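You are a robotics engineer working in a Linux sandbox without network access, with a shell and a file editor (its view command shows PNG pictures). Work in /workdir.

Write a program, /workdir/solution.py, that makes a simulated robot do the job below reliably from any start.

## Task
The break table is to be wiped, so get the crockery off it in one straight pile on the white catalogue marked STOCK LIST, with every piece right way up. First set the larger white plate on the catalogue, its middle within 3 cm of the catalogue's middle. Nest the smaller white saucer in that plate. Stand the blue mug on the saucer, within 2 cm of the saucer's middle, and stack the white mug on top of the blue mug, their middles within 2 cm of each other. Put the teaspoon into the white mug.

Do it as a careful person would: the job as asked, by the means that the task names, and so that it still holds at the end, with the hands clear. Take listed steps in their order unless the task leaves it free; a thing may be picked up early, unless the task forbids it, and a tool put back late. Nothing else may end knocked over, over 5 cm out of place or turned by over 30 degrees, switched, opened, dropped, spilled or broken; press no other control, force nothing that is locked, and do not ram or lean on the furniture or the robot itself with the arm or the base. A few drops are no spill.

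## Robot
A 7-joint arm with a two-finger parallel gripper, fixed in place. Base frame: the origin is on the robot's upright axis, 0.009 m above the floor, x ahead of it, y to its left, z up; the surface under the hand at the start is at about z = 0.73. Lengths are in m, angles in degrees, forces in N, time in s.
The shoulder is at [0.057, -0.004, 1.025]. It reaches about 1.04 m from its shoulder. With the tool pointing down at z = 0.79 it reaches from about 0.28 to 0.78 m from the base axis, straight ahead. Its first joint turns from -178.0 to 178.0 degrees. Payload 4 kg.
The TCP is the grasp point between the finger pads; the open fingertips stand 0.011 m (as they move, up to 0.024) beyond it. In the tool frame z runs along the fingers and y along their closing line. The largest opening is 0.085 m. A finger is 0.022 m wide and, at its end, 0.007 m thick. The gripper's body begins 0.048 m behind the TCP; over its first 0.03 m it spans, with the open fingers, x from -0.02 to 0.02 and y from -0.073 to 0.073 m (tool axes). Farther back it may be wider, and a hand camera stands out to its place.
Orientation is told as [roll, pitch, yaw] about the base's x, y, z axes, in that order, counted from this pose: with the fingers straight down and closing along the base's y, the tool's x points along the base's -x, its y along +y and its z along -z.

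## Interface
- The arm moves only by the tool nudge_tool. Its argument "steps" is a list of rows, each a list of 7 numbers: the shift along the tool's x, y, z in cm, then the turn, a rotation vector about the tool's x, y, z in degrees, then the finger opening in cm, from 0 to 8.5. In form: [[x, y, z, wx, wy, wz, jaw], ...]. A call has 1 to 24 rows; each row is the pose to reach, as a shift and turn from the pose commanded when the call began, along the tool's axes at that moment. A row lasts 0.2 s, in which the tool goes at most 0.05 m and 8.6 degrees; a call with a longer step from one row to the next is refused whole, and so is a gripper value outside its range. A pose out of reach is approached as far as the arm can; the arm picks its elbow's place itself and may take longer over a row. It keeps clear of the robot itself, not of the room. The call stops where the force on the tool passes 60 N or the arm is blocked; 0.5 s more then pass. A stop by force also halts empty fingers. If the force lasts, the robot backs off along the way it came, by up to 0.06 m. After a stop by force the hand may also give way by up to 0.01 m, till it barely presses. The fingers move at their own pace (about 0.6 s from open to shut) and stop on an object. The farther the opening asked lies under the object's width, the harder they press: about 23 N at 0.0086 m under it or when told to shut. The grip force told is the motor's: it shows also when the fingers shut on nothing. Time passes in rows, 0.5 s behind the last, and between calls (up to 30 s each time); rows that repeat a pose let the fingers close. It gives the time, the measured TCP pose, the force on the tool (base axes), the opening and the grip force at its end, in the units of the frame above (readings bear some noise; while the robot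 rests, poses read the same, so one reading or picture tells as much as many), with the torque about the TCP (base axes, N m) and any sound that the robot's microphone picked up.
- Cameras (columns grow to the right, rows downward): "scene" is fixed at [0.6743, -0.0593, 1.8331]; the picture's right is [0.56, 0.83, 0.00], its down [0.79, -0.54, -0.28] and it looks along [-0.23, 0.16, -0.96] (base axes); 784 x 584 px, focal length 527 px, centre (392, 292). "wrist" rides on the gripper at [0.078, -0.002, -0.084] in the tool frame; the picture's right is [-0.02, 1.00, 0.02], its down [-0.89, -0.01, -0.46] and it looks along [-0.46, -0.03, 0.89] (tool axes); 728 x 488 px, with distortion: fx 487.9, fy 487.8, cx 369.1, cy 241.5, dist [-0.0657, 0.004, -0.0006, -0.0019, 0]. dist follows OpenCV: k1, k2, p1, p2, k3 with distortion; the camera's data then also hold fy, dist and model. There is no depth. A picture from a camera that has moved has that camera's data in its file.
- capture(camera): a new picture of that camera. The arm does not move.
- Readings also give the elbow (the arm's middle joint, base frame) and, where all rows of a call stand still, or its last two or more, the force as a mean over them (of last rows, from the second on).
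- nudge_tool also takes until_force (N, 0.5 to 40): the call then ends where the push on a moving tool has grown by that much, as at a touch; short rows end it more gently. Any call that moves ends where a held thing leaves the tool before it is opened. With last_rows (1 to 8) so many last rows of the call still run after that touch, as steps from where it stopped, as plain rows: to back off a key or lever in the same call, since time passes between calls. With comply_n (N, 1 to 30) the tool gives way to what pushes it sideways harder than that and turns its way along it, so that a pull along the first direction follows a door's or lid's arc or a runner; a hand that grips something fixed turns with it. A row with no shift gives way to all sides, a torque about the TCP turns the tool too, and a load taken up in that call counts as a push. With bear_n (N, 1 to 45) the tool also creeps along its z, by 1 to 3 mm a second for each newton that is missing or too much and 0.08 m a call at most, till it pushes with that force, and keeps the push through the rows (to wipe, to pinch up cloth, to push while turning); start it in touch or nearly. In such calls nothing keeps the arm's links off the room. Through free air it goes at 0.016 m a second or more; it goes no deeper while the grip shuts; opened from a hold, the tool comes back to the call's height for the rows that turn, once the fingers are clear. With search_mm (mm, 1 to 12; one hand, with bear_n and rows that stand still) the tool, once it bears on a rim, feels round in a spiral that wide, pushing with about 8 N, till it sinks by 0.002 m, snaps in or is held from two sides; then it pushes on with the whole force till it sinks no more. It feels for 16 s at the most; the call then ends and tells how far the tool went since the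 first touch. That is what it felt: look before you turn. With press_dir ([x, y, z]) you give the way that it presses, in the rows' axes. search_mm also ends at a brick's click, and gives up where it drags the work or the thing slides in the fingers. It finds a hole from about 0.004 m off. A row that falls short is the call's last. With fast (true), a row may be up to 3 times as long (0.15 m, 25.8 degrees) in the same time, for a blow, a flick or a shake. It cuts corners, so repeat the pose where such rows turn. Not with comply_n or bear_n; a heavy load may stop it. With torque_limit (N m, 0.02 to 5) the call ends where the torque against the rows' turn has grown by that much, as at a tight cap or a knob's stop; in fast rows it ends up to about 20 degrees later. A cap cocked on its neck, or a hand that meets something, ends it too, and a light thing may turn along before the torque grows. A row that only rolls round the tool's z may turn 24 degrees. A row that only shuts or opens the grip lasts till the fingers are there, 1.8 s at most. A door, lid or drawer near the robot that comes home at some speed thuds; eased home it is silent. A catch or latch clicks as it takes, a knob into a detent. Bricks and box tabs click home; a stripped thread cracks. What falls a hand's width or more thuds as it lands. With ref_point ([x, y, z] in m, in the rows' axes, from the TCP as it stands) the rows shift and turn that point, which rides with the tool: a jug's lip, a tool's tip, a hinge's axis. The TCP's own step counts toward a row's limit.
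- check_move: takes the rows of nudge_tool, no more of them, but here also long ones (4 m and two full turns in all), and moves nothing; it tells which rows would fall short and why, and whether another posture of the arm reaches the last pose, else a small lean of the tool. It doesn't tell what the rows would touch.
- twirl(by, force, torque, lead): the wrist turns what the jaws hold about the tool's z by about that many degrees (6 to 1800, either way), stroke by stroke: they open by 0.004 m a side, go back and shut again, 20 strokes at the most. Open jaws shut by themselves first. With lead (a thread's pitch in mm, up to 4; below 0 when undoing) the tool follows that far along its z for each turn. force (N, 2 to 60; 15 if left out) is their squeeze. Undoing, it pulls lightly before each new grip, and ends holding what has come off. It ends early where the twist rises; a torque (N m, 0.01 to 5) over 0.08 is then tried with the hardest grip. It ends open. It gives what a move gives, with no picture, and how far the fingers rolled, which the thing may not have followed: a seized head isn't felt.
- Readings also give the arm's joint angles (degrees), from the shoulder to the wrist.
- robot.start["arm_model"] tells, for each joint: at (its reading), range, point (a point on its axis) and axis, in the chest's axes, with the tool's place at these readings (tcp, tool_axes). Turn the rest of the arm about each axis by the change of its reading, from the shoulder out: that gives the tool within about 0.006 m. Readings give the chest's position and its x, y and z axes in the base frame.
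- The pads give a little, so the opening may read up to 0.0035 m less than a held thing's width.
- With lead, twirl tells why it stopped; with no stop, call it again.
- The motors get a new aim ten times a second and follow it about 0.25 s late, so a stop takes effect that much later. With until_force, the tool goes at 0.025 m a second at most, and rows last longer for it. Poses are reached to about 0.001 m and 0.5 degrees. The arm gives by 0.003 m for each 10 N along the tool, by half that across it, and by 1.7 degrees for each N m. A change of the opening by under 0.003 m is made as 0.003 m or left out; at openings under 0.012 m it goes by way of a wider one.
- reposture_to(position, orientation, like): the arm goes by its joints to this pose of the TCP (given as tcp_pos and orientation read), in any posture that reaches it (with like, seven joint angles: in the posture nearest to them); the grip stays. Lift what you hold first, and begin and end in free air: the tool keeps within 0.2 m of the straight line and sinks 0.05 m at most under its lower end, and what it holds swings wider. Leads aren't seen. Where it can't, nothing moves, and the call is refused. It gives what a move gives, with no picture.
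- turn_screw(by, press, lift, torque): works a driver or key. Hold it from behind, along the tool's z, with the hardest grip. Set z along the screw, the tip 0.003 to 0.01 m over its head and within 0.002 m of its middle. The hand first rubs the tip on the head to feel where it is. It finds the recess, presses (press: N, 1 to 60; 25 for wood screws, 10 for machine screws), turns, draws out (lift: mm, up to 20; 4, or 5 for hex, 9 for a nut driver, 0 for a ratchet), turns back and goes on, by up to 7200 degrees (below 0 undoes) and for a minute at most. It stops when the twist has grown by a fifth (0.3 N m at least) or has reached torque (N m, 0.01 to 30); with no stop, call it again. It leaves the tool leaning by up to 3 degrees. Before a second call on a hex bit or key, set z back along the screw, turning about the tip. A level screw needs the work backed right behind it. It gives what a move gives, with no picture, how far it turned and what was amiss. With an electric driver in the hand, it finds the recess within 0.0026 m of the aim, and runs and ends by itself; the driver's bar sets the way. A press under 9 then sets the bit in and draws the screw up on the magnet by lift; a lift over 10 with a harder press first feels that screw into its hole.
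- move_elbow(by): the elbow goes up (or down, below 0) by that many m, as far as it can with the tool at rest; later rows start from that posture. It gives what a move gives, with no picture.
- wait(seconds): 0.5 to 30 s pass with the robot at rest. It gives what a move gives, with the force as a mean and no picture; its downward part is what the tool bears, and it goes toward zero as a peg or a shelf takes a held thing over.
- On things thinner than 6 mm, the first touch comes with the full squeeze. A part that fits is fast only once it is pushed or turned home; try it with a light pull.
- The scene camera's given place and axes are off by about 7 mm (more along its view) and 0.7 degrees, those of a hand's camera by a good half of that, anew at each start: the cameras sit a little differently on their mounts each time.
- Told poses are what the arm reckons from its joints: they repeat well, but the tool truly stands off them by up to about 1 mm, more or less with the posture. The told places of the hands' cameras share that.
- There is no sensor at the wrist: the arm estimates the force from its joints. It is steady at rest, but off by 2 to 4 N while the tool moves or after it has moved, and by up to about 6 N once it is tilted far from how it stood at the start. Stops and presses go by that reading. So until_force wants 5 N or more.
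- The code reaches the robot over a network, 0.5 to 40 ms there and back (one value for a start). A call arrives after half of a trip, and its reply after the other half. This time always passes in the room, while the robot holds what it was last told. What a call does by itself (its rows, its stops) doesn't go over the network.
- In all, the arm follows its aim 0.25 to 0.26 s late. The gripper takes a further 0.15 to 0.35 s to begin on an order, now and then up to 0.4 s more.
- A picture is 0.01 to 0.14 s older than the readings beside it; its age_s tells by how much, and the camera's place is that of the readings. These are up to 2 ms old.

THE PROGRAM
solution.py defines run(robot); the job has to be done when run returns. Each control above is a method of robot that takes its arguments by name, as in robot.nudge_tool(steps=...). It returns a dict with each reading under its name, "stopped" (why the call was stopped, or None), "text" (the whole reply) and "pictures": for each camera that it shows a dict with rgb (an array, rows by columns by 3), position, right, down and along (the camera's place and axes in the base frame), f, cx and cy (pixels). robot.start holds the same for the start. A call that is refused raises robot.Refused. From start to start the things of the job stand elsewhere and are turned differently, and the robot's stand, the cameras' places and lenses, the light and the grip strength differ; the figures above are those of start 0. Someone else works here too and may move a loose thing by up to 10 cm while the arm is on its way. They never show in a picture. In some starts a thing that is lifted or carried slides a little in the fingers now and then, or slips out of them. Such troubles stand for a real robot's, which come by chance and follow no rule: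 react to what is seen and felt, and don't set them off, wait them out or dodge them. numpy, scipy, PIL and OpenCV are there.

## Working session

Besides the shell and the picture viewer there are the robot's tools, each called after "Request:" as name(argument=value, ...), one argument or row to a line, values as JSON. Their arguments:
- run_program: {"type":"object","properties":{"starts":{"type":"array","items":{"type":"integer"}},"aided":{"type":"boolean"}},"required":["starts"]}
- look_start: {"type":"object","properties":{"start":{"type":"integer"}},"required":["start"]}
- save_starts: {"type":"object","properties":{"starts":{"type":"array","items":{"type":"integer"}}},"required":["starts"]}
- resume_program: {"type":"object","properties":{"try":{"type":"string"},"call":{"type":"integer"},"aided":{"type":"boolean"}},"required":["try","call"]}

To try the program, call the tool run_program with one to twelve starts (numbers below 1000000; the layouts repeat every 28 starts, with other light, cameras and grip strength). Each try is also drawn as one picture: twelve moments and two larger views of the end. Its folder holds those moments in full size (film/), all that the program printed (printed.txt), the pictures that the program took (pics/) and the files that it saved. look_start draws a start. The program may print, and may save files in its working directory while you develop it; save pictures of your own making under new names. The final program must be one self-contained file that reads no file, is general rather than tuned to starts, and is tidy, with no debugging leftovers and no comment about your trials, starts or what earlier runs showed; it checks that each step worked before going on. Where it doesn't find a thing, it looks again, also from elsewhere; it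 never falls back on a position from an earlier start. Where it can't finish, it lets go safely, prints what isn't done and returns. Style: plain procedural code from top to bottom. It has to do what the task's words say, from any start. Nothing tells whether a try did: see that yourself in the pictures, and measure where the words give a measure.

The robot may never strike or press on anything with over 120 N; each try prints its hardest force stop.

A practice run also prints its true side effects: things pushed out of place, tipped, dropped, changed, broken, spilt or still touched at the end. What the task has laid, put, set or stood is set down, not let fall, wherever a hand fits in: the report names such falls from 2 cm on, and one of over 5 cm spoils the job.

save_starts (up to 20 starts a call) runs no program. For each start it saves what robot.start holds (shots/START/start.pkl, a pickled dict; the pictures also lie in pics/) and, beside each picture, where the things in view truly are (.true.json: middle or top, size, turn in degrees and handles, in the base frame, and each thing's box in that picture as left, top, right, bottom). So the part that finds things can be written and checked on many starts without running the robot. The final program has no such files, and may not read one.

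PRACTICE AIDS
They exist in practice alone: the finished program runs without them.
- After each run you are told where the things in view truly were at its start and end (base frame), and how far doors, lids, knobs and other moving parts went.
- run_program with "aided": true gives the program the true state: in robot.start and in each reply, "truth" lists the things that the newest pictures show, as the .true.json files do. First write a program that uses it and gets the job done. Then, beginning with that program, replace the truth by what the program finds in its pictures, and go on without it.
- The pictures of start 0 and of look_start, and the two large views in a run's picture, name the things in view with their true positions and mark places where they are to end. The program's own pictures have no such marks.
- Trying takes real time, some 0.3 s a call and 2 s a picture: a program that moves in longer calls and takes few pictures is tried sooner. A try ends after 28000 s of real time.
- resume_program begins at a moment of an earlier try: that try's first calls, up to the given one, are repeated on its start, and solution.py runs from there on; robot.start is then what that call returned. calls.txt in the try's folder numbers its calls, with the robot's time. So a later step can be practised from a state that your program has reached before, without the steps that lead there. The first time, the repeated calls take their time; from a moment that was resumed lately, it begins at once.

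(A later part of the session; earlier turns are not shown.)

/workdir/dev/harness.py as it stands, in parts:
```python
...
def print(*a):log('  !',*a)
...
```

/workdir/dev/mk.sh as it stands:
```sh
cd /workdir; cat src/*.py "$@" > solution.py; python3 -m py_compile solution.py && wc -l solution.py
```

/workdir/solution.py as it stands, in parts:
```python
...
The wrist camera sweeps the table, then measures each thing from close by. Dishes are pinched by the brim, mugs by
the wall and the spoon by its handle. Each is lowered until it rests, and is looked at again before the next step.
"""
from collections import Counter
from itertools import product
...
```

```bash
cd /workdir && sed -n 800,1230p solution.py
```

```text
    for first, towards in product(range(0, len(middles), 300), np.arange(0.0, 180.0, 12.0)):
        scores = body_match(view, name, middles[first:first + 300], towards, blur)
        found.append(dict(lying_mug(name, middles[first + np.argmax(scores)], towards), score=scores.max()))
    found.sort(key=lambda mug: -mug["score"])
    fits = [fit_body(view, mug) for mug in apart(found, 0.03)[:5]]
    return [mug for mug in fits if mug["support"][0] > 0.66]


# ---------------------------------------------------------------- flat shapes: the lettering and the spoon

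# Shapes are drawn on a grid of millimetres; x runs along the text, or from the spoon's handle to its bowl.
GRID_X, GRID_Y = np.meshgrid(np.arange(-80.0, 81.0), np.arange(-22.0, 23.0))
LETTER_SPANS = [(-68, -55), (-53, -40), (-38, -23), (-20, -7), (-3, 10), (20, 31), (35, 37), (41, 53), (55, 68)]
SPOON_WIDTHS = [(-70, 2.5), (-67, 4.2), (-40, 4.1), (-15, 3.2), (0, 2.3), (21, 2.1), (25, 4.5), (30, 10), (37, 13.3),
                (46, 14.7), (56, 12.8), (64, 9.5), (70, 3)]
SPOON_HEIGHTS = [(-70, 2), (-45, 2), (15, 13), (28, 9), (70, 9)]
CATALOGUE_HALF = np.array([0.15, 0.11])


def shape_drawing(name):
    """How much of each grid cell the shape covers."""
    if name == "spoon":
        half_width = np.interp(GRID_X, *np.transpose(SPOON_WIDTHS), left=-1, right=-1)
        return np.clip(half_width - np.abs(GRID_Y) + 0.5, 0, 1).astype(np.float32)
    drawing = np.zeros(GRID_X.shape, np.float32)
    for letter, (left, right) in zip("STOCKLIST", LETTER_SPANS):
        glyph = cv2.putText(np.zeros((160, 160), np.uint8), letter, (25, 125), cv2.FONT_HERSHEY_SIMPLEX, 4, 255, 16)
        x, y, width, height = cv2.boundingRect(glyph)
        glyph = cv2.resize(glyph[y:y + height, x:x + width], (right - left + 1, 17), interpolation=cv2.INTER_AREA)
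        drawing[13:30, 80 + left:81 + right] = glyph[::-1] / 255
    return drawing


def marks_in(light, zoom, name):
    """How far (0 to 1) narrow things stand out in an image of zoom pixels per metre: dark, or glinting if of steel."""
    glint = 2 * int(0.0048 * zoom) + 1 if name == "spoon" else 1
    matt = cv2.morphologyEx(light, cv2.MORPH_OPEN, cv2.getStructuringElement(cv2.MORPH_ELLIPSE, (glint, glint)))
    window = np.ones((2 * int(0.018 * zoom) + 1,) * 2, np.uint8)
    lightest = cv2.dilate(matt, window)
    return np.clip(np.maximum((cv2.erode(lightest, window) - matt - 0.1) / 0.5, (light - lightest) / 0.12), 0, 1)


def shape_candidates(view, name, around, span, step=0.002):
    """Likely places of a shape that lies level with a place and within a span of it, the best first."""
    half = int((span + 0.09) / step)
    flat, seen = plane_view(view, shrunk(view, view["light"], around, step), around, np.eye(3), half, step)
    ink = marks_in(flat * seen, 1 / step, name) * seen
    ink *= plane_view(view, view["grey"], around, np.eye(3), half, step)[0]
    window = tuple(2 * int(extent * 0.0005 / step) + 1 for extent in GRID_X.shape[::-1])
    cells = np.dstack(np.meshgrid(*(np.arange(count) - count // 2 for count in window))) * step * 1000
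    template = sample(cv2.GaussianBlur(shape_drawing(name), (0, 0), 700 * step), cells + [80, 22])
    template -= 0.8 * cv2.GaussianBlur(template, (0, 0), 0.008 / step)
    template = unit((template - template.mean()).ravel()).reshape(template.shape).astype(np.float32)
    found = []
    for degrees in np.arange(0.0, 360.0, 3.0):
        turned = cv2.warpAffine(ink, cv2.getRotationMatrix2D((half, half), degrees, 1.0), ink.shape)
        variance = cv2.blur(turned ** 2, window) - cv2.blur(turned, window) ** 2 + 0.003
        _, score, _, spot = cv2.minMaxLoc(cv2.filter2D(turned, -1, template) / np.sqrt(variance * template.size))
        axes = turn(UP, degrees)
        centre = around + axes[:, :2] @ (np.array(spot) - half) * step
        found.append(dict(name=name, centre=centre, axes=axes, size=1.0, score=score))
    found.sort(key=lambda shape: -shape["score"])
    return apart([shape for shape in found if shape["score"] > 0.4], 0.04)[:6]


def correlation(a, b, weights):
    """Weighted correlation along the last axis; less where a is flat or much of the weight is missing."""
    count = weights.sum(-1, keepdims=True)
    a, b = ((values - (values * weights).sum(-1, keepdims=True) / count) * weights for values in (a, b))
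    scale = np.sqrt(((a * a).sum(-1) + 0.002 * count[..., 0]) * ((b * b).sum(-1) + 0.1))
    return (a * b).sum(-1) / scale * np.minimum(1, 1.5 * weights.mean(-1))


def shape_points(shape, lengthwise, crosswise=0.0):
    """Points on a shape, given in millimetres along and across it."""
    heights = np.interp(lengthwise, *np.transpose(SPOON_HEIGHTS)) * (shape["name"] == "spoon")
    points = np.stack(np.broadcast_arrays(lengthwise, crosswise, heights), -1) / 1000
    return shape["centre"] + shape["size"] * points @ shape["axes"].T


def fit_shape(view, start):
    """Fit a shape, in its own plane, to a view; "support" tells how well the picture's marks go with it."""
    zoom = pixels_per_metre(view, start["centre"])
    marks = marks_in(view["light"], zoom, start["name"]) * view["grey"]
    drawing = shape_drawing(start["name"])
    near = (cv2.dilate(drawing, np.ones((11, 11), np.uint8)) > 0) & ((GRID_X + 2 * GRID_Y) % 3 == 0)
    points, rear = shape_points(start, GRID_X[near], GRID_Y[near]) - start["centre"], GRID_X[near] < 16

    def changes(trials):
        spins = Rotation.from_rotvec(trials[:, 2:3] * start["axes"][:, 2]).as_matrix()
        return start["centre"] + trials[:, :2] @ start["axes"][:, :2].T, spins, 1 + trials[:, 3]

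    def likeness(trials):
        centres, spins, growths = changes(trials)
        pixels = project(view, centres[:, None] + growths[:, None, None] * points @ spins.transpose(0, 2, 1))
        seen, shown = sample(blurred, pixels), sample(view["free"], pixels) + 1e-6
        halves = [correlation(seen[:, part], wanted[part], shown[:, part]) for part in (rear, ~rear)]
        return 0.7 * np.minimum(*halves) + 0.3 * np.maximum(*halves) - 0.5 * trials[:, 3] ** 2

    best = np.zeros(4)
    for blur in (2.5, 0.8):
        blurred = cv2.GaussianBlur(marks, (0, 0), blur * zoom / 1000)
        wanted = cv2.GaussianBlur(drawing, (0, 0), blur)[near]
        best = polish(likeness, best, np.array([0.001, 0.001, 0.012, 0.016]) * blur, 6, 96)
    centre, spin, growth = (value[0] for value in changes(best[None]))
    return dict(start, centre=centre, axes=spin @ start["axes"], size=start["size"] * growth,
                support=likeness(best[None]))


def find_shapes(view, name, around, span, heights):
    """The shapes of that kind that one view shows at about these heights, the clearest first."""
    fits = [fit_shape(view, shape) for z in heights
            for shape in shape_candidates(view, name, np.r_[around[:2], z], span)]
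    enough = 0.62 if view["camera"] == "wrist" else 0.56
    return sorted([shape for shape in fits if shape["support"][0] > enough], key=lambda shape: -shape["support"][0])


def cross_sights(views, points):
    """Where the lines of sight from some views through these points meet, and by how much they miss."""
    eyes = np.array([camera_pose(view)[0] for view in views])
    across = np.array([np.eye(3) - np.outer(ray, ray) for ray in unit(points - eyes)])
    meeting = np.linalg.solve(across.sum(0), (across @ eyes[..., None]).sum(0))[:, 0]
    return meeting, np.linalg.norm(across @ (meeting - eyes)[..., None], axis=1).max()


def join_sightings(views, shapes):
    """The shape in space that was seen in each of some views, or None if the sightings disagree."""
    marks = np.array([-50.0, 46.0])
    (rear, rear_miss), (front, front_miss) = (
        cross_sights(views, np.array([shape_points(shape, mark) for shape in shapes])) for mark in marks)
    model = shape_points(dict(shapes[0], centre=np.zeros(3), axes=np.eye(3), size=1.0), marks)
    size = np.linalg.norm(front - rear) / np.linalg.norm(model[1] - model[0])
    pitch = np.degrees(np.arcsin(unit(model[1] - model[0])[2]) - np.arcsin(unit(front - rear)[2]))
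    axes = turn(UP, azimuth(front - rear)) @ turn([0, 1, 0], pitch if abs(pitch) > 8 else 0)
    if max(rear_miss, front_miss) > 0.0035 or abs(size - 1) > 0.14:
        return None
    centre, eye = (rear + front) / 2 - size * axes @ model.mean(0), camera_pose(views[0])[0]
    on_table = abs(pitch) <= 8 and abs(centre[2] - world["table"]) < 0.02
    farther = (eye[2] - world["table"]) / (eye[2] - centre[2]) if on_table else 1.0
    return dict(shapes[0], centre=eye + (centre - eye) * farther, axes=axes, size=size * farther, views=views)


def outline_of(view, catalogue):
    """The edges that a view shows along the catalogue's border."""
    places = np.abs(np.dstack(np.meshgrid(*[np.arange(-86, 87) * 0.002] * 2)))
    border = np.abs((places - CATALOGUE_HALF * catalogue["size"]).max(2) + 0.003) < 0.014
    return plane_edges(view, catalogue["centre"], catalogue["axes"], 86, 0.002) * border[..., None]


def follow_outline(view, catalogue):
    """The catalogue where a new view shows its outline, whatever lies on its lettering; None if it doesn't show."""
    outline, found = catalogue["outline"], []
    for degrees in np.arange(-24.0, 24.1, 1.5):
        axes = catalogue["axes"] @ turn(UP, degrees)
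        match = cv2.matchTemplate(plane_edges(view, catalogue["centre"], axes, 146, 0.002), outline, cv2.TM_CCORR)
        _, score, _, spot = cv2.minMaxLoc(match / (outline ** 2).sum())
        found.append(dict(catalogue, centre=catalogue["centre"] + axes[:, :2] @ (np.array(spot) - 60) * 0.002,
                          axes=axes, score=score))
    best = max(found, key=lambda entry: entry["score"])
    return best if best["score"] > 0.36 else None


def floor_sparkle(view, mug):
    """How much fine contrast a view from above shows on a mug's floor: little, unless a spoon stands there."""
    ring = rim_points(mug, np.arange(0.0, 360.0, 4.0), floor=True)
    middle = ring.mean(0)
    floor = middle + (ring - middle) * np.sqrt(np.linspace(0.02, 0.6, 20))[:, None, None]
    zoom = pixels_per_metre(view, middle)
    fine, coarse = (cv2.GaussianBlur(view["light"], (0, 0), blur * zoom) for blur in (0.0006, 0.0016))
    contrast = sample(np.abs(fine - coarse), project(view, floor)) * seen_through_mouth(view, mug, floor)
    return float(np.percentile(contrast, 95))


# ---------------------------------------------------------------- what stands where

PILE = ["catalogue", "plate", "saucer", "blue mug", "white mug", "spoon"]


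def blocks_of(thing):
    centre, axes = thing["centre"], thing["axes"]
    if thing["name"] == "catalogue":
        return [block(centre, 0.006, centre[2], azimuth(axes[:, 0]), CATALOGUE_HALF * thing["size"])]
    if thing["name"] == "spoon":
        return [block(centre, 0.012, centre[2] + 0.012, azimuth(axes[:, 0]), (0.06, 0))]
    foot, radius = foot_of(thing), thing["radius"] + 0.002
    top = max(centre[2], foot[2]) + radius * np.sin(np.radians(tilt_of(thing)))
    if not is_mug(thing["name"]) and tilt_of(thing) > 5:
        spots = rim_points(dict(thing, radius=0.7 * radius), np.arange(0.0, 360.0, 45.0))
        return [block(spot, 0.35 * radius, spot[2] + 0.3 * (top - centre[2])) for spot in [centre, *spots]]
    body = block(middle_of(thing), radius, top, azimuth(centre - foot), (level_gap(centre, foot) / 2, 0))
    handle = middle_of(thing) + 0.06 * axes[:, 0]
    return [body, block(handle, 0.018, handle[2] + 0.03)] if is_mug(thing["name"]) else [body]


def obstacles(*without):
    """The table and all that is known to stand on it, but for the named things."""
    blocks = [block((0, 0), 9.0, world["table"])]
    if "clutter" not in without:
        tops = {(x, y): z for x, y, z in world["clutter"]}
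        blocks += [block(place, 0.016, top + 0.008) for place, top in tops.items()]
    return blocks + [part for name, thing in world["things"].items() if name not in without
                     for part in blocks_of(thing)]


def table_height(views):
    """The height at which the grain of the table lines up between views."""
    x, y = np.meshgrid(np.arange(0.3, 1.1, 0.004), np.arange(-0.7, 0.7, 0.004))
    grains = [np.clip(cv2.GaussianBlur(view["light"], (0, 0), 2) - cv2.GaussianBlur(view["light"], (0, 0), 7),
                      -0.01, 0.01) * cv2.erode(view["free"], None, iterations=10) for view in views]

    def agreement(z):
        seen = np.array([sample(grain, project(view, np.dstack([x, y, np.full(x.shape, z)])))
                         for view, grain in zip(views, grains)])
        return (seen.sum(0) ** 2 - (seen ** 2).sum(0)).sum()

    rough = max(world["table"] + np.arange(-0.14, 0.08, 0.006), key=agreement)
    return max(rough + np.arange(-0.005, 0.006, 0.001), key=agreement)


def coloured_points(views):
    """Points over the table that look strongly coloured from every side that shows them."""
    points = np.stack(np.meshgrid(np.arange(0.2, 1.15, 0.02), np.arange(-0.9, 0.9, 0.02),
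                                  world["table"] + np.arange(0.04, 0.32, 0.015)), -1)
    seen, coloured = np.zeros((2, *points.shape[:3]))
    for view in views:
        pixels = project(view, points)
        shown = sample(view["free"], pixels) > 0.99
        seen += shown
        coloured += shown & (sample(view["grey"], pixels) < 0.5)
    return points[(coloured >= 3) & (coloured >= 0.8 * seen)]


def trim_clutter(view):
    """Forget those points of the clutter at which a view shows nothing coloured."""
    points = world["clutter"]
    if len(points):
        sights = points[:, None] + (view["position"] - points)[:, None] * np.linspace(0.05, 0.9, 30)[:, None]
        hidden = gaps(sights, obstacles("clutter")).min(1) < 0.003
        world["clutter"] = points[hidden | (sample(view["free"] * view["grey"], project(view, points)) < 0.99)]


# ---------------------------------------------------------------- looking

def look(point, distance, lean, side=0.0, roll=0.0, unlike=None):
    """A wrist view of a point, from about that far and with the hand about so; if asked, unlike an earlier view."""
    blocks, routes, penalties = obstacles() + [block((0, 0), 9.0, world["table"] + 0.06)], [], []
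    for farther, more_lean, more_side in product((0, 0.06, 0.12), (0, 8, -8, 16, -16, 24), range(-80, 81, 20)):
        axes = hand_axes(bearing(point) + side + more_side, lean + more_lean, roll)
        sight = axes @ unit([-0.34, 0.0, 0.94])
        place = point - (distance + farther) * sight - axes @ [0.078, 0.0, -0.083]
        differs = unlike is None or sight @ unit(point - unlike["position"]) < np.cos(np.radians(25))
        if differs and gaps(place, blocks) > 0.075 and hand_gap(place, axes, blocks, WIDE_OPEN) > 0.02:
            routes.append([(place, axes)])
            penalties.append((more_lean / 15) ** 2 + (more_side / 50) ** 2 + farther / 0.04)
    best, posture = best_route(routes, penalties, blocks, WIDE_OPEN)
    arm["jaw"] = WIDE_OPEN
    travel(routes[best][0], posture, obstacles())
    view = take_view("wrist")
    trim_clutter(view)
    return view


def sweep(lean):
    """Wrist views all along the table, and a scene view from each end; the less the hand leans, the nearer it looks."""
    lean -= 12 * (world["setbacks"] % 2)
    routes = [[(np.r_[(arm["shoulder"] + 0.45 * heading(towards))[:2], world["table"] + 0.4],
                hand_axes(towards - 0.4 * roll, lean, roll)) for towards in np.linspace(-58, 58, 6) * way]
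              for way in (-1, 1) for roll in (-90, 90)]
    best, posture = best_route(routes, [0] * len(routes), obstacles(), WIDE_OPEN)
    arm["jaw"] = WIDE_OPEN
    travel(routes[best][0], posture, obstacles())
    views = [take_view("scene"), take_view("wrist")]
    for pose in routes[best][1:]:
        glide([pose])
        views.append(take_view("wrist"))
    return views + [take_view("scene")]


def attitudes_of(name):
    """The ways in which a piece may have come to lean."""
    tilts = (20, 38) if is_mug(name) else (12, 24, 36)
    return [turn(heading(float(towards)), tilt) for tilt in tilts for towards in range(0, 360, 15 if tilt > 30 else 30)]


def sightings(view, name, around, span, heights, tilted=False):
    """What may be the named thing in one view, near a place and between two heights; the clearest first."""
    if name not in CROCKERY:
        count = 1 + int((heights[1] - heights[0]) / (0.045 * (view["position"][2] - around[2])))
        return find_shapes(view, name, around, span, np.linspace(*heights, 2 * count + 1)[1::2])
    radius = CROCKERY[name]["radius"] * world["sizes"].get(name, 1.0)
    found = find_rims(view, name, radius, around, span, heights, attitudes_of(name) if tilted else [np.eye(3)], 6.0)
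    if tilted and is_mug(name):
        found += find_bodies(view, name, around, span + 0.05)
    return [piece for piece in found if not is_another(view, piece)]


def is_another(view, piece):
    """Whether what a view shows as a piece is better explained by another one, already measured."""
    return any(looks_alike(view, piece, other) or is_mug(piece["name"]) and is_mug(name) and is_in(view, piece, other)
               for name, other in world["things"].items() if name != piece["name"] and "mounts" in other)


def looks_alike(view, piece, other):
    """Whether a view shows two rims in about the same place and size."""
    a, b = project(view, rim_points(piece, ROUND)), project(view, rim_points(other, ROUND))
    return np.abs(np.r_[a.min(0) - b.min(0), a.max(0) - b.max(0)]).max() < 0.06 * np.ptp(b, axis=0).max()


def is_in(view, piece, mug):
    """Whether what looks like a mug's rim lies in the mouth of another mug, or is something seen through that."""
    offset = mug["centre"] - piece["centre"]
    is_deeper = offset @ mug["axes"][:, 2] > 0.03
    return np.linalg.norm(offset) < 0.035 or is_deeper and seen_through_mouth(view, mug, piece["centre"])
def scout(views, name, tilted=False):
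    """Rough places of the named thing from far views, the likeliest first."""
    low, high = {"spoon": (0, 0), "catalogue": (0.02, 0.11)}.get(name, (0.01, 0.2))
    per_view = []
    for view in views:
        close = view["camera"] == "wrist"
        around = arm["shoulder"] + 0.6 * heading(bearing(view["position"] + 0.5 * view["along"]) if close else 0.0)
        around[2] = world["table"] + (low + high) / 2
        seen = sightings(view, name, around, 0.28 if close else 0.65, world["table"] + np.array([low, high]), tilted)
        per_view.append([thing for thing in seen if 0.25 < level_gap(thing["centre"], arm["shoulder"]) < 1.0])
        if name == "catalogue" and any(thing["support"][0] > 0.72 for thing in per_view[-1]):
            break
    found = sum(per_view, [])
    votes = [sum(max([other["support"][0] ** 4 / (1 + (np.linalg.norm(other["centre"] - thing["centre"]) / 0.04) ** 4)
                      for other in seen], default=0) for seen in per_view) + 4 * thing["support"][0] for thing in found]
    in_vain = [sum(other["name"] == name and level_gap(other["centre"], thing["centre"]) < 0.08
                   for other in world["false leads"]) for thing in found]
    return apart([found[k] for k in np.argsort(0.5 * np.array(in_vain) - votes)], 0.08)[:3]


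def learn_from(piece):
    """Keep what a well confirmed measurement tells of a piece's size, the cameras' mounts and the table's height."""
    if "mounts" in piece and piece["support"].min() > 0.75:
        arm["mounts"], arm["mount spread"] = piece["mounts"], piece["mount spread"]
        world["sizes"][piece["name"]] = size_of(piece)
        if is_mug(piece["name"]) and tilt_of(piece) < 4 and abs(foot_of(piece)[2] - world["table"]) < 0.025:
            world["table"] = foot_of(piece)[2]


def measure_lying(seen):
    """Fix a lying mug from above, and look whether one end is its mouth or its base; None if that doesn't show."""
    above = look(middle_of(seen), 0.25, 20)
    mug = fit_body(above, seen)
    if mug["support"][0] < 0.68:
        return None
    ends = [lying_mug(mug["name"], middle_of(mug), azimuth(sign * mug["axes"][:, 2])) for sign in (-1, 1)]
    ends.sort(key=lambda end: level_gap(end["centre"], arm["shoulder"]))
    for facing, averted in (ends, ends[::-1]):
        centre, way = facing["centre"], facing["axes"][:, 2]
        view = look(centre + 0.03 * way, 0.22, 60, np.clip(wrap(azimuth(-way) - bearing(centre)), -90, 90))
        if unit(view["position"] - centre) @ way > 0.4 and fit_body(view, mug)["support"][0] > 0.55:
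            is_mouth = fit_rim([view], facing, shift=0.003, tilt=2.0)["support"][0] > 0.8
            return dict(facing if is_mouth else averted, views=[above, view])
    return None


def measure(view, seen):
    """Fix a thing that a close view shows in space, by looking from elsewhere; None if the views disagree."""
    name, centre = seen["name"], seen["centre"]
    distance = 0.22 if is_mug(name) else 0.27
    if name not in CROCKERY:
        second = look(centre, distance, 52, unlike=view)
        joined = [join_sightings([view, second], [seen, shape])
                  for shape in sightings(second, name, centre, 0.05, centre[2] + np.array([-0.02, 0.02]))]
        return next(filter(None, joined), None)
    if is_lying(seen):
        return measure_lying(seen)
    if tilt_of(seen) > 15:
        side = wrap(azimuth(-seen["axes"][:, 2]) - bearing(centre))
        views = [view, look(centre, distance, min(30 + tilt_of(seen), 68), np.clip(side, -110, 110), unlike=view)]
    elif not world["sizes"]:
        views = [view] + [look(centre, distance, 45, roll=roll) for roll in (85, -85)]
    else:
        views = [view, look(centre, distance, 54, unlike=view)]
    eye, known = camera_pose(view)[0], name in world["sizes"]
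    fits = [fit_rim(views, dict(seen, centre=eye + (centre - eye) * k, radius=seen["radius"] * k, oval=np.zeros(2)),
                    tilt=5.0, size=0.003 if known else 0.05, reach=14.0) for k in ([1] if known else [0.96, 1, 1.04])]
    piece = max(fits, key=lambda fit: fit["support"].sum() - 0.02 * fit["surprise"])
    is_doubtful = piece["support"].min() < 0.55 or piece["surprise"] > 5 or abs(size_of(piece) - 1) > 0.11
    if is_doubtful or is_another(view, piece):
        return None
    if len(views) > 2:
        learn_from(piece)
    if is_mug(name):
        piece["axes"] = find_handle(views, piece)
    return dict(piece, views=views)


def inspect(name, place):
    """Look closely for the named thing near a place: from above, and if it doesn't show, from lower down."""
    heights = np.clip(place[2] + np.array([-0.04, 0.04]), world["table"], None)
    if name in CROCKERY:
        heights = np.array([max(world["table"] + 0.01, place[2] - 0.12), place[2] + 0.08])
    for lean in (25, 60):
        for _ in range(2):
            view = look(place, 0.25 if is_mug(name) else 0.33, lean)
            found = sightings(view, name, place, 0.15, heights)
            if name in CROCKERY and not (found and found[0]["support"][0] > 0.8):
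                found += sightings(view, name, place, 0.15, heights, tilted=True)
            found.sort(key=lambda thing: np.linalg.norm(thing["centre"] - place) - thing["support"][0])
            for seen in apart(found, 0.04)[:2]:
                thing = seen["support"][0] > found[0]["support"][0] - 0.15 and measure(view, seen)
                if thing:
                    return thing
            # A clear sighting that could not be measured may have been on the move: look once more.
            if not any(thing["support"][0] > 0.8 for thing in found):
                break
    return None


def locate(name, views=None):
    """Find the named thing: where it was last seen, or else anywhere on the table."""
    things = world["things"]
    thing = name in things and inspect(name, things[name]["centre"])
    if not thing:
        views = views or sweep(20)
        for tilted in (False, True)[:1 + (name in CROCKERY)]:
            for seen in [] if thing else scout(views, name, tilted):
                thing = inspect(name, seen["centre"])
                if thing:
                    break
                world["false leads"].append(seen)
    if not thing:
        if name in CROCKERY:
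            forget_measures()
        raise Trouble(f"the {name} is not to be seen")
    things[name] = thing
    return thing
```

```bash
cd /workdir && sed -n 1230,1700p solution.py
```

```text
    return thing


def survey():
    """Get a first idea of the table and of all that stands on it."""
    views, things = sweep(40)[:-1], world["things"]
    world["table"] = table_height(views[1:])
    for name in ("plate", "saucer", "catalogue"):
        things.update((name, thing) for thing in scout(views, name)[:1])
    # The spoon may be hidden as yet, so only a clear sighting counts.
    things.update(("spoon", thing) for thing in scout(views, "spoon")[:1] if thing["support"][0] > 0.82)
    close_views = locate("saucer", views)["views"]
    things.update(("plate", thing) for thing in scout(views, "plate")[:1])
    world["table"] = table_height(views[1:] + close_views)
    points = coloured_points(views)
    dishes = [things[name] for name in ("saucer", "plate") if name in things]
    under = [np.linalg.norm(points[:, :2] - dish["centre"][:2], axis=1) < 0.1 for dish in dishes]
    # A mug that doesn't show yet is most likely under a dish, the blue one where there is more colour.
    for name, k in zip(("blue mug", "white mug"), np.argsort([-near.sum() for near in under], kind="stable")):
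        centre = np.r_[dishes[k]["centre"][:2], world["table"] + CROCKERY[name]["height"]]
        things[name] = new_piece(name, centre, np.eye(3), CROCKERY[name]["radius"])
    world["clutter"] = points[sum(under) == 0]
    world["first places"] = np.array([thing["centre"] for thing in things.values()])
    for view in close_views:
        trim_clutter(view)


# ---------------------------------------------------------------- gripping the crockery

DISH_JAW, MUG_JAW, SPOON_JAW = 0.026, 0.03, 0.024
# Per dish: the slope of its brim, and how far it is tipped away from the hand to keep the lower finger off the pile.
BRIM_SLOPE = {"plate": 24.0, "saucer": 20.0}
LAYING_TIP = {"plate": 8.0, "saucer": 11.0}


def brim_grip(dish, degrees, roll, slope, raised=0.0):
    """The pose that pinches a dish's brim at an angle round it, the fingers sloping down into it."""
    axes = dish["axes"] @ hand_axes(degrees + 180, 90 - slope, roll)
    edge = rim_points(dish, np.array([degrees]))[0]
    return edge + (raised - 0.001) * dish["axes"][:, 2] + 0.001 * axes[:, 2], axes


def dish_grips(dish, blocks):
    """Ways to take a dish: the pose before the grip, the grip, the pose in which the dish then hangs, a penalty."""
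    natural = BRIM_SLOPE[dish["name"]]
    for degrees in ROUND:
        edge = rim_points(dish, np.array([degrees]))[0]
        low = gaps(edge + 0.02 * unit(dish["centre"] - edge) - 0.03 * UP, blocks) < 0
        plate = world["things"]["plate"]
        crowded = dish is not plate and np.linalg.norm(rim_points(plate, ROUND) - edge, axis=1).min() < 0.027
        for steeper in (0, 6, 12, 20):
            for roll in (-90, 90):
                place, axes = brim_grip(dish, degrees, roll, natural + steeper, 0.008 * low)
                yield ((place - 0.05 * axes[:, 2], axes), (place, axes), brim_grip(dish, degrees, roll, natural),
                       steeper / 5 + 1.5 * low + 6 * crowded)


def mug_grips(mug, blocks):
    """Ways to take a mug by its wall, clear of its handle; told as for a dish."""
    for degrees in np.arange(45.0, 316.0, 15.0):
        edge = mug["centre"] + 0.037 * size_of(mug) * mug["axes"] @ heading(degrees)
        for lean, roll in ((25, 0), (12, 0), (40, 0), (25, 180), (40, 180)):
            for way in (-90, 90):
                axes = mug["axes"] @ hand_axes(degrees + way, lean, roll)
                place = edge - mug["axes"] @ (0.0105 * np.cos(np.radians(lean)) * UP + 0.003 * heading(degrees + way))
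                outer_tip = place + TCP_TO_TIP * axes[:, 2] + 0.02 * mug["axes"] @ heading(degrees)
                if gaps(outer_tip, blocks) > 0.012:
                    yield ((place + 0.06 * mug["axes"][:, 2], axes), (place, axes), (place, axes),
                           abs(lean - 25) / 15 + roll / 90)


def clear_height(start, end, radius, blocks):
    """How high the lowest point of something that wide has to be to pass from one place to another."""
    path = start + (end - start) * np.linspace(0, 1, 30)[:, None]
    path[:, 2] = world["table"] - 0.1
    tops = [part[3] for part in blocks if gaps(path, [part]).min() < radius + 0.03]
    return max(*tops, world["table"] + 0.085) + 0.028


def freeing_shift(points):
    """The least level shift that brings points out from under the catalogue, with a slight lift."""
    catalogue = world["things"]["catalogue"]
    shifts = (np.arange(0, 0.15, 0.01)[:, None, None] * heading(ROUND)).reshape(-1, 3)
    low = points[points[:, 2] < catalogue["centre"][2] - 0.015]
    return shifts[np.argmax((gaps(low + shifts[:, None], blocks_of(catalogue)) > 0.004).all(1))] + 0.008 * UP


def plan_carry(piece, target):
    """The grip, the route and its first posture for standing a piece upright with its foot on a target."""
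    name, blocks = piece["name"], obstacles(piece["name"])
    upright = turn(np.cross(piece["axes"][:, 2], UP), tilt_of(piece))
    lowest = min(foot_of(piece)[2], piece["centre"][2] - piece["radius"] * np.sin(np.radians(tilt_of(piece))))
    shift = freeing_shift(rim_points(piece, ROUND))
    clear = clear_height(piece["centre"] + shift, target, max(piece["radius"], 0.08), blocks)
    routes, penalties, holds = [], [], []
    for before, grip, hold, penalty in (mug_grips if is_mug(name) else dish_grips)(piece, blocks):
        if not has_room(grip, blocks, 0.02):
            continue
        sag = 2 * piece["radius"] * np.radians(np.linalg.norm(turn_between(grip[1], hold[1])))
        lifted = grip[0] + np.r_[shift[:2], max(0.035, clear - lowest + sag)], grip[1]
        towards = azimuth(upright @ hold[1][:, 2])
        for side in (0, -25, 25, -50, 50):
            swing = wrap(bearing(target) + side - towards)
            spin = turn(UP, swing) @ upright
            placed = target + height_of(piece) * UP + spin @ (hold[0] - piece["centre"]), spin @ hold[1]
            over = placed[0] + max(0.03, clear - target[2]) * UP, placed[1]
            routes.append([(before[0] + 0.05 * UP, before[1]), before, grip, (grip[0] + shift, grip[1]), lifted, over,
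                           (placed[0] + 0.028 * UP, placed[1])])
            penalties.append(penalty + (side / 80) ** 2 + (wrap(towards - bearing(piece["centre"])) / 80) ** 2)
            holds.append(hold)
    best, posture = best_route(routes, penalties, blocks, 0.02)
    return routes[best], holds[best], posture


def plan_righting(mug, target):
    """The same for a lying mug, taken across its body; one that lies too awkwardly is only laid down more handily."""
    name, way, blocks = mug["name"], mug["axes"][:, 2], obstacles(mug["name"])
    upright, height = turn(np.cross(way, UP), 90), clear_height(middle_of(mug), target, 0.08, blocks) + 0.055
    routes, penalties = [], []
    depths_and_tilts = (47, 0), (47, -20), (47, 20), (30, 0), (68, 0)
    for (depth, tilt), lean, roll in product(depths_and_tilts, (20, 8, -8, -20), (0, 180)):
        axes = turn(way, tilt) @ hand_axes(azimuth(way), -lean, roll)
        place = mug["centre"] - depth / 1000 * size_of(mug) * way + 0.0002 * abs(lean) * UP
        before = place - 0.07 * axes[:, 2]
        taking = [before + 0.05 * UP, before, place, place + 0.008 * UP, np.r_[place[:2], max(height, place[2] + 0.04)]]
        for side in (0, -25, 25, -50, 50):
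            if lean == 20 and not roll:
                spin = turn(UP, bearing(target) + side - azimuth(upright @ axes[:, 2])) @ upright
                centre, detour = target + height_of(mug) * UP, 0.0
            else:
                laid = lying_mug(name, target + MUG_BODY_RADIUS * UP, bearing(target) + 180 + 1.6 * side)
                spin, centre, detour = laid["axes"] @ mug["axes"].T, laid["centre"], 12.0
            placed = centre + spin @ (place - mug["centre"])
            bringing = [np.r_[placed[:2], height], placed + 0.015 * UP]
            routes.append([(at, axes) for at in taking] + [(at, spin @ axes) for at in bringing])
            penalties.append(detour + abs(depth - 47) / 30 + abs(tilt) / 30 + (side / 80) ** 2)
    best, posture = best_route(routes, penalties, blocks, 0.075)
    return routes[best], routes[best][2], posture


def carried(thing, hold):
    """Where a thing is now, if it has gone along with the hand since the hand had that pose."""
    place, axes = tool_pose()
    spin = axes @ hold[1].T
    return dict(thing, centre=place + spin @ (thing["centre"] - hold[0]), axes=spin @ thing["axes"])


def is_holding():
    return arm["jaw"] == 0 and arm["reading"]["opening"] > 0.0012


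def pinch(thing):
    """Shut the fingers, and see that what is between them is as thick as it should be."""
    world["taken at"] = tool_pose()
    set_jaw(0)
    if not is_holding() or abs(arm["reading"]["opening"] - (0.076 if is_lying(thing) else 0.007)) > 0.007:
        raise Trouble(f"the fingers did not get the {thing['name']}")
    world["way out"] = []


def release():
    set_jaw(min(arm["reading"]["opening"] + 0.017, WIDE_OPEN))


def carry(thing, hold, route, stride, swing=5.0, **options):
    """Glide with a thing in the hand; if it gets lost on the way, note where to look for it."""
    stopped = glide(route, stride, swing, **options)
    if not is_holding():
        centre = carried(thing, hold)["centre"]
        world["things"][thing["name"]] = dict(thing, centre=np.r_[centre[:2], min(centre[2], thing["centre"][2])])
        raise Trouble(f"the {thing['name']} slipped out of the fingers")
    if stopped or not has_reached(route[-1]):
        raise Trouble(f"the {thing['name']} did not get where it should ({stopped})")


def is_still_there(view, name, share):
    """Whether a view shows at least that share of a piece's outline where it was measured."""
    piece = world["things"][name]
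    if is_lying(piece):
        seen = fit_body(view, piece)
        return seen["support"][0] > share and abs((middle_of(seen) - middle_of(piece)) @ piece["axes"][:, 1]) < 0.004
    seen = fit_rim([view], piece, shift=0.002, tilt=1.0)
    return seen["support"][0] > share and np.linalg.norm(seen["centre"] - piece["centre"]) < 0.005


def take_piece(piece, route, posture):
    """Go to a piece, see that it is still there, and shut the fingers on it."""
    name, (hover, before, grip) = piece["name"], route[:3]
    arm["jaw"] = WIDE_OPEN if is_lying(piece) else MUG_JAW if is_mug(name) else DISH_JAW
    travel(hover, posture, obstacles())
    glide([before], 0.02)
    if not is_still_there(take_view("wrist"), name, 0.35 if world["setbacks"] else 0.5):
        raise Trouble(f"the {name} is no longer where it was")
    learn_from(piece)
    world["way out"], world["at the pile"] = [before, hover], is_near(name, "catalogue", 0.13)
    if glide([grip], 0.01, until_force=7.0):
        place, axes = tool_pose()
        short = grip[0] - place
        if np.linalg.norm(short) > (0.006 if is_mug(name) else 0.016):
            raise Trouble(f"the fingers met something on their way to the {name}")
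        glide([(place + 0.002 * UP, axes), (place + 0.002 * UP + short * [1, 1, 0], axes)], 0.005)
    pinch(piece)


def see_held(piece, hold):
    """Where a piece in the hand is now."""
    expected = carried(piece, hold)
    views = [take_view(camera) for camera in CAMERAS[:1 if is_mug(piece["name"]) else 2]]
    return fit_held(views, expected) or expected


def aim_piece(piece, hold, target, tip, gap):
    """Bring a held piece's foot to a gap over a target, tipped away from the hand; returns how it is held."""
    piece, hold = see_held(piece, hold), tool_pose()
    place, axes = hold
    wanted = turn(np.cross(UP, axes[:, 2]), tip) @ UP
    spin = Rotation.align_vectors([wanted], [piece["axes"][:, 2]])[0].as_matrix()
    pose = target + gap * UP + spin @ (place - foot_of(piece)), spin @ axes
    above = np.r_[pose[0][:2], max(place[2], pose[0][2])], pose[1]
    carry(piece, hold, [above, pose], 0.005, 3.0, until_force=9.0)
    return piece, hold


def leave_dish(name, target):
    """Open the fingers round the brim of a dish that rests on a target, and draw them away."""
    place, axes = tool_pose()
    upper, out = axes[:, 1] * np.sign(axes[2, 1]), -0.025 * axes[:, 2]
    lower_tip = place + TCP_TO_TIP * axes[:, 2] - 0.011 * upper
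    sink = max(0.0, lower_tip[2] - target[2] - 0.002) if name == "plate" else 0.0
    send([(place + (0.004 * upper - sink * UP) * share, axes) for share in (0, 0.25, 0.5, 0.75, 1, 1)], [0.016] * 6)
    if name == "plate":
        # The brim still lies on the lower pad: steepen that, so that the plate slides off and is not dragged along.
        pivot, spin = lower_tip - sink * UP, turn(np.cross(UP, axes[:, 2]), 18)
        steep = pivot + out * [0.4, 0.4, 0] + spin @ (place + 0.01 * upper - lower_tip), spin @ axes
        send([between(tool_pose(), steep, share) for share in (0.15, 0.4, 0.65, 0.85, 1)],
             np.linspace(0.016, 0.028, 5))
    place, axes = tool_pose()
    glide([(place + out * [1, 1, 0.2 if name == "plate" else 1], axes), (place + 2 * out, axes),
           (place + 2.5 * out + 0.05 * UP, axes)], 0.01)


def set_down(piece, hold, target):
    """Lower a held piece till it rests on the target, and take the hand away."""
    name = piece["name"]
    if is_mug(name):
        for gap in (0.014, 0.009):
            piece, hold = aim_piece(piece, hold, target, 0.0, gap)
    else:
        piece, hold = aim_piece(piece, hold, target, LAYING_TIP[name], 0.022)
    touched = creep(-0.022 * UP, 0.001) if is_mug(name) else creep(-0.034 * UP, 0.0015)
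    piece = carried(piece, hold) if touched else see_held(piece, hold)
    if not touched and foot_of(piece)[2] < target[2] - 0.007:
        raise Trouble(f"nothing bore the {name}")
    world["things"][name] = piece
    if is_mug(name):
        place, axes = tool_pose()
        away = -axes[:, 2] if arm["reading"]["opening"] > MUG_JAW else UP
        release()
        glide([(place + 0.07 * away, axes)], 0.01)
    else:
        leave_dish(name, target)
    world["way out"] = []


def lay_down(mug, hold, pose):
    """Lower a held mug on its side, from a pose just over the table, and take the hand away."""
    carry(mug, hold, [pose], 0.01)
    creep(-0.03 * UP, 0.0015)
    world["things"][mug["name"]] = carried(mug, hold)
    release()
    glide([(tool_pose()[0] - 0.09 * pose[1][:, 2], pose[1])], 0.01)


def move_piece(piece, target):
    route, hold, posture = (plan_righting if is_lying(piece) else plan_carry)(piece, target)
    take_piece(piece, route, posture)
    carry(piece, hold, route[3:5], 0.015)
    world["at the pile"] |= level_gap(target, world["things"]["catalogue"]["centre"]) < 0.13
    carry(piece, hold, route[5:6], 0.025)
    if is_lying(carried(piece, hold)):
        lay_down(piece, hold, route[6])
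    else:
        set_down(piece, hold, target)


# ---------------------------------------------------------------- the spoon

def plan_spoon(spoon, mug):
    """The route, and its first posture, that takes the spoon by its handle and lowers it bowl first into a mug."""
    routes, penalties = [], []
    tip = shape_points(spoon, 70.0)
    shift = freeing_shift(shape_points(spoon, np.array([-70, -35, 0, 46, 46, 70]), [0, 0, 0, -15, 15, 0]))
    for mark in (-22.0, -32.0, -10.0):
        for lean in (0, 12, -12, 24, 36, 48):
            axes = spoon["axes"] @ hand_axes(180, -lean)
            under = spoon["centre"] + spoon["axes"][:, 0] * mark * spoon["size"] / 1000
            place = under - TCP_TO_TIP * axes[:, 2] + 0.011 * abs(np.sin(np.radians(lean))) * UP
            to_tip, high = axes.T @ (tip - place), aloft((place + shift, axes), mug["centre"][2] + 0.09)[0]
            for side in range(-90, 91, 30):
                towards = bearing(mug["centre"]) + side
                dipping = hand_axes(towards, 67 - lean)
                mouth = mug["centre"] - dipping @ to_tip
                inside = mouth - 0.086 * size_of(mug) * UP - 0.013 * heading(towards)
                routes.append([(at, axes) for at in (place + 0.12 * UP, place + 0.03 * UP, place, place + shift, high)]
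                              + [(at, dipping) for at in (mouth + 0.04 * UP, mouth + 0.01 * UP, inside)])
                penalties.append(abs(mark + 22) / 10 + abs(lean) / 12 + (side / 70) ** 2)
    best, posture = best_route(routes, penalties, obstacles("spoon", "white mug"), SPOON_JAW)
    return routes[best], posture


def put_spoon(spoon, mug):
    (hover, before, grip, freed, high, over, mouth, inside), posture = plan_spoon(spoon, mug)
    arm["jaw"] = WIDE_OPEN
    travel(hover, posture, obstacles())
    seen = fit_shape(take_view("wrist"), spoon)
    along, across, _ = np.abs((seen["centre"] - spoon["centre"]) @ spoon["axes"])
    if seen["support"][0] < 0.5 or along > 0.012 or across > 0.006:
        raise Trouble("the spoon is no longer where it was")
    set_jaw(SPOON_JAW)
    world["way out"] = [hover]
    if glide([before], 0.01, until_force=7.0) or not creep(-0.045 * UP, 0.0015):
        raise Trouble("the fingers did not get down to the spoon")
    place, axes = tool_pose()
    if place[2] > grip[0][2] + 0.012:
        raise Trouble("the fingers met something over the spoon")
    send([(place + 0.0015 * UP, axes)])
    hold = tool_pose()
    pinch(spoon)
    carry(spoon, hold, [freed, high], 0.025)
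    world["at the pile"] = True
    carry(spoon, hold, [over, mouth], 0.025, 6.0)
    if glide([inside], 0.003, until_force=5.0) and tool_pose()[0][2] > inside[0][2] + 0.04:
        glide([over], 0.01)
        raise Trouble("the spoon did not go into the mug")
    set_jaw(SPOON_JAW)
    place, axes = tool_pose()
    glide([(place - 0.06 * axes[:, 2] + 0.02 * UP, axes), (place - 0.08 * axes[:, 2] + 0.07 * UP, axes)], 0.012)
    world["things"]["spoon"] = dict(spoon, centre=mug["centre"] + 0.04 * UP)


# ---------------------------------------------------------------- the job

# How far from the middle of its support each piece may stand: what is aimed at, and what will still do.
OFF_MIDDLE = {"plate": (0.02, 0.026), "saucer": (0.018, 0.025), "blue mug": (0.012, 0.017), "white mug": (0.01, 0.016)}


def seat_of(thing):
    """Where the foot of the next piece belongs."""
    if thing["name"] == "catalogue":
        return thing["centre"]
    return thing["centre"] - CROCKERY[thing["name"]]["seat"] * size_of(thing) * thing["axes"][:, 2]


def is_seated(piece, support, strict):
    """Whether a piece stands upright in the middle of its support."""
    return (level_gap(piece["centre"], support["centre"]) < OFF_MIDDLE[piece["name"]][0 if strict else 1]
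            and tilt_of(piece) < (6 if strict else 9) and abs(foot_of(piece)[2] - seat_of(support)[2]) < 0.01)


def is_near(name, other, distance):
    things = world["things"]
    return name in things and other in things and level_gap(things[name]["centre"], things[other]["centre"]) < distance


def is_covered(name):
    """Whether a mug stands on the named piece."""
    things = world["things"]
    return any(is_near(mug, name, 0.03) and things[mug]["centre"][2] > things[name]["centre"][2] + 0.05
               for mug in filter(is_mug, PILE))


def find_catalogue():
    """Find the catalogue: by its outline once that is known, else by its lettering."""
    known = world["things"].get("catalogue", {})
    catalogue = "outline" in known and follow_outline(look(known["centre"], 0.33, 25), known)
    if not catalogue:
        catalogue = locate("catalogue")
        catalogue["outline"] = outline_of(catalogue["views"][0], catalogue)
    world["things"]["catalogue"] = catalogue


def is_in_place(step, strict):
    """Look whether that thing of the pile is where it belongs."""
    name, things = PILE[step], world["things"]
    if name == "catalogue":
        find_catalogue()
        return True
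    if name == "spoon":
        mug = things["white mug"]
        return is_near(name, "white mug", 0.1) and floor_sparkle(look(mug["centre"], 0.25, 22), mug) > 0.05
    unmoved = is_covered(name) and (is_mug(name) or is_still_there(look(things[name]["centre"], 0.3, 56), name, 0.38))
    if not unmoved:
        view = locate(name)["views"][0]
        if name == "plate" and is_near(name, "catalogue", 0.12):
            things["catalogue"] = follow_outline(view, things["catalogue"]) or things["catalogue"]
    return is_seated(things[name], things[PILE[step - 1]], strict)


def free_spot():
    """The roomiest place on the table amid those where the things stood at first."""
    if "spoon" not in world["things"]:
        locate("spoon")
    corners = world["first places"]
    spots = np.random.default_rng(world["setbacks"]).dirichlet(np.full(len(corners), 0.4), 600) @ corners
    spots[:, 2] = world["table"]
    too_near = np.maximum(0, 0.6 - np.linalg.norm((spots - arm["shoulder"])[:, :2], axis=1))
    return spots[np.argmax(gaps(spots, obstacles()[1:]) - 0.5 * too_near)]


def put_in_place(step, moved):
    """Bring that thing of the pile to its place; or first right it, or set aside a moved piece that is in its way."""
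    name, things = PILE[step], world["things"]
    in_the_way = [later for later in PILE[step + 1:-1] if later in moved and is_near(later, "catalogue", 0.13)]
    if in_the_way:
        move_piece(locate(in_the_way[-1]), free_spot())
    elif name == "spoon":
        put_spoon(locate(name), things["white mug"])
    elif is_lying(things[name]):
        move_piece(things[name], free_spot())
    else:
        move_piece(things[name], seat_of(things[PILE[step - 1]]))


def let_go():
    """Put back whatever the hand still holds, and take the hand out of the way."""
    if is_holding() and np.linalg.norm(tool_pose()[0] - world["taken at"][0]) > 0.005:
        (here, held), (place, axes) = tool_pose(), world["taken at"]
        height = max(here[2] + 0.04, place[2] + 0.02)
        glide([(np.r_[here[:2], height], held), (np.r_[place[:2], height], axes)], 0.02, 5.0)
        glide([(place + 0.02 * UP, axes)], 0.005, until_force=7.0)
        creep(-0.03 * UP, 0.0015)
        world["way out"] = [(place - 0.05 * axes[:, 2], axes)]
    if arm["jaw"] == 0:
        release()
    if world["way out"]:
        glide(world["way out"], 0.012)
    world["way out"] = []


def run(robot):
    learn_arm(robot)
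    forget_measures()
    world.update({"table": tool_pose()[0][2] - 0.36, "things": {}, "clutter": np.zeros((0, 3)), "way out": [],
                  "false leads": [], "setbacks": 0, "at the pile": False})
    step, tries, setbacks, mishap = 0, Counter(), Counter(), False
    while step < len(PILE) and setbacks[PILE[step]] < 6:
        name = PILE[step]
        world["setbacks"] = setbacks[name]
        try:
            if "first places" not in world:
                survey()
            in_place = is_in_place(step, strict=tries[name] < 3 and not any(tries[later] for later in PILE[step + 1:]))
            # Whatever went amiss at the pile may have shifted it: go over it again from below.
            doubtful = world["at the pile"] and (mishap or not in_place or name == "spoon")
            world["at the pile"] = mishap = False
            if doubtful:
                step = PILE.index("white mug") if name == "spoon" else 0
            elif in_place:
                step += 1
            elif tries[name] < 7:
                tries[name] += 1
                put_in_place(step, set(tries))
            else:
                break
        except (Trouble, robot.Refused, ValueError, cv2.error) as trouble:
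            print(f"Setback with the {name}: {trouble}")
            setbacks[name] += 1
            mishap = True
            let_go()
    glide([aloft(tool_pose())])
    print("Done." if step == len(PILE) else "Not done, not in place: " + ", ".join(PILE[max(step, 1):]))
```

View /workdir/runs/035_start41/film.png

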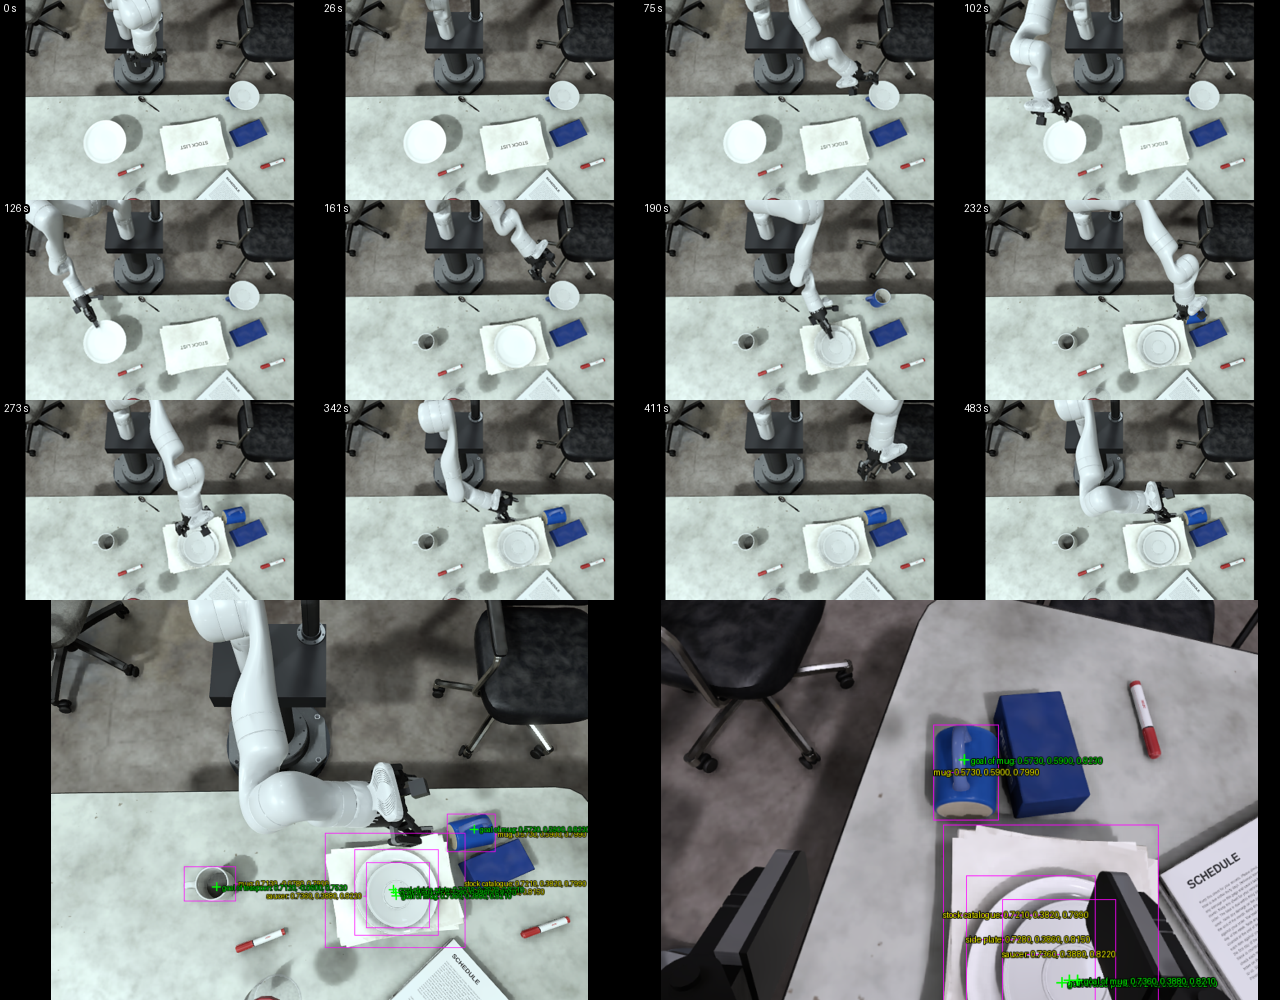

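```bash
cd /workdir && grep -n "def scout" src/*.py && python - <<'E'
import re,glob
for f in glob.glob('src/*.py'):
    s=open(f).read()
    t=s.replace('piece["centre"])\ndef scout','piece["centre"])\n\n\ndef scout')
    t=t.replace('''the wall and the spoon by its handle. Each is lowered until it rests, and is looked at again before the next step.
"""''','''the wall and the spoon by its handle. Each is lowered until it rests, and is looked at again before the next step.
What has been moved or has slipped is searched for and taken anew; a mug that has tipped over is first stood up.
"""''')
    if t!=s: open(f,'w').write(t); print('changed',f)
E
sh dev/mk.sh; awk 'length>120' solution.py; python - <<'E'
import ast,re,collections
s=open('/workdir/solution.py').read()
t=ast.parse(s)
names=collections.Counter(n.id for n in ast.walk(t) if isinstance(n,ast.Name) and isinstance(n.ctx,ast.Load))
for n in t.body:
    if isinstance(n,ast.FunctionDef):
        if not names[n.name] and n.name!='run': print('unused fn',n.name)
        loads={m.id for m in ast.walk(n) if isinstance(m,ast.Name) and isinstance(m.ctx,ast.Load)}
        stores={m.id for m in ast.walk(n) if isinstance(m,ast.Name) and isinstance(m.ctx,ast.Store)}|{a.arg for a in n.args.args}
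        if stores-loads-{'_'}: print(n.name,stores-loads-{'_'})
    if isinstance(n,ast.Assign):
        for m in ast.walk(n.targets[0]):
            if isinstance(m,ast.Name) and not names[m.id]: print('unused',m.id)
L=s.split('\n')
for i,l in enumerate(L):
    if l.startswith('def ') and not (L[i-1]=='' and (L[i-2]=='' or L[i-2].startswith('# ---'))): print('spacing',i+1,l)
print(re.findall(r'open\(|pickle|truth',s))
E
python -m pyflakes solution.py 2>&1 | head -3; python -m pycodestyle --max-line-length=120 solution.py 2>&1 | head -5; rm -rf src_v6; cp -r src src_v6; md5sum solution.py
```

```text
src/30_find.py:143:def scout(views, name, tilted=False):
changed src/30_find.py
changed src/10_motion.py
1703 solution.py
[]
python3.13: No module named pyflakes
python3.13: No module named pycodestyle
87da0a1de8fd1c9a17ba98a66ac460d4  solution.py
```

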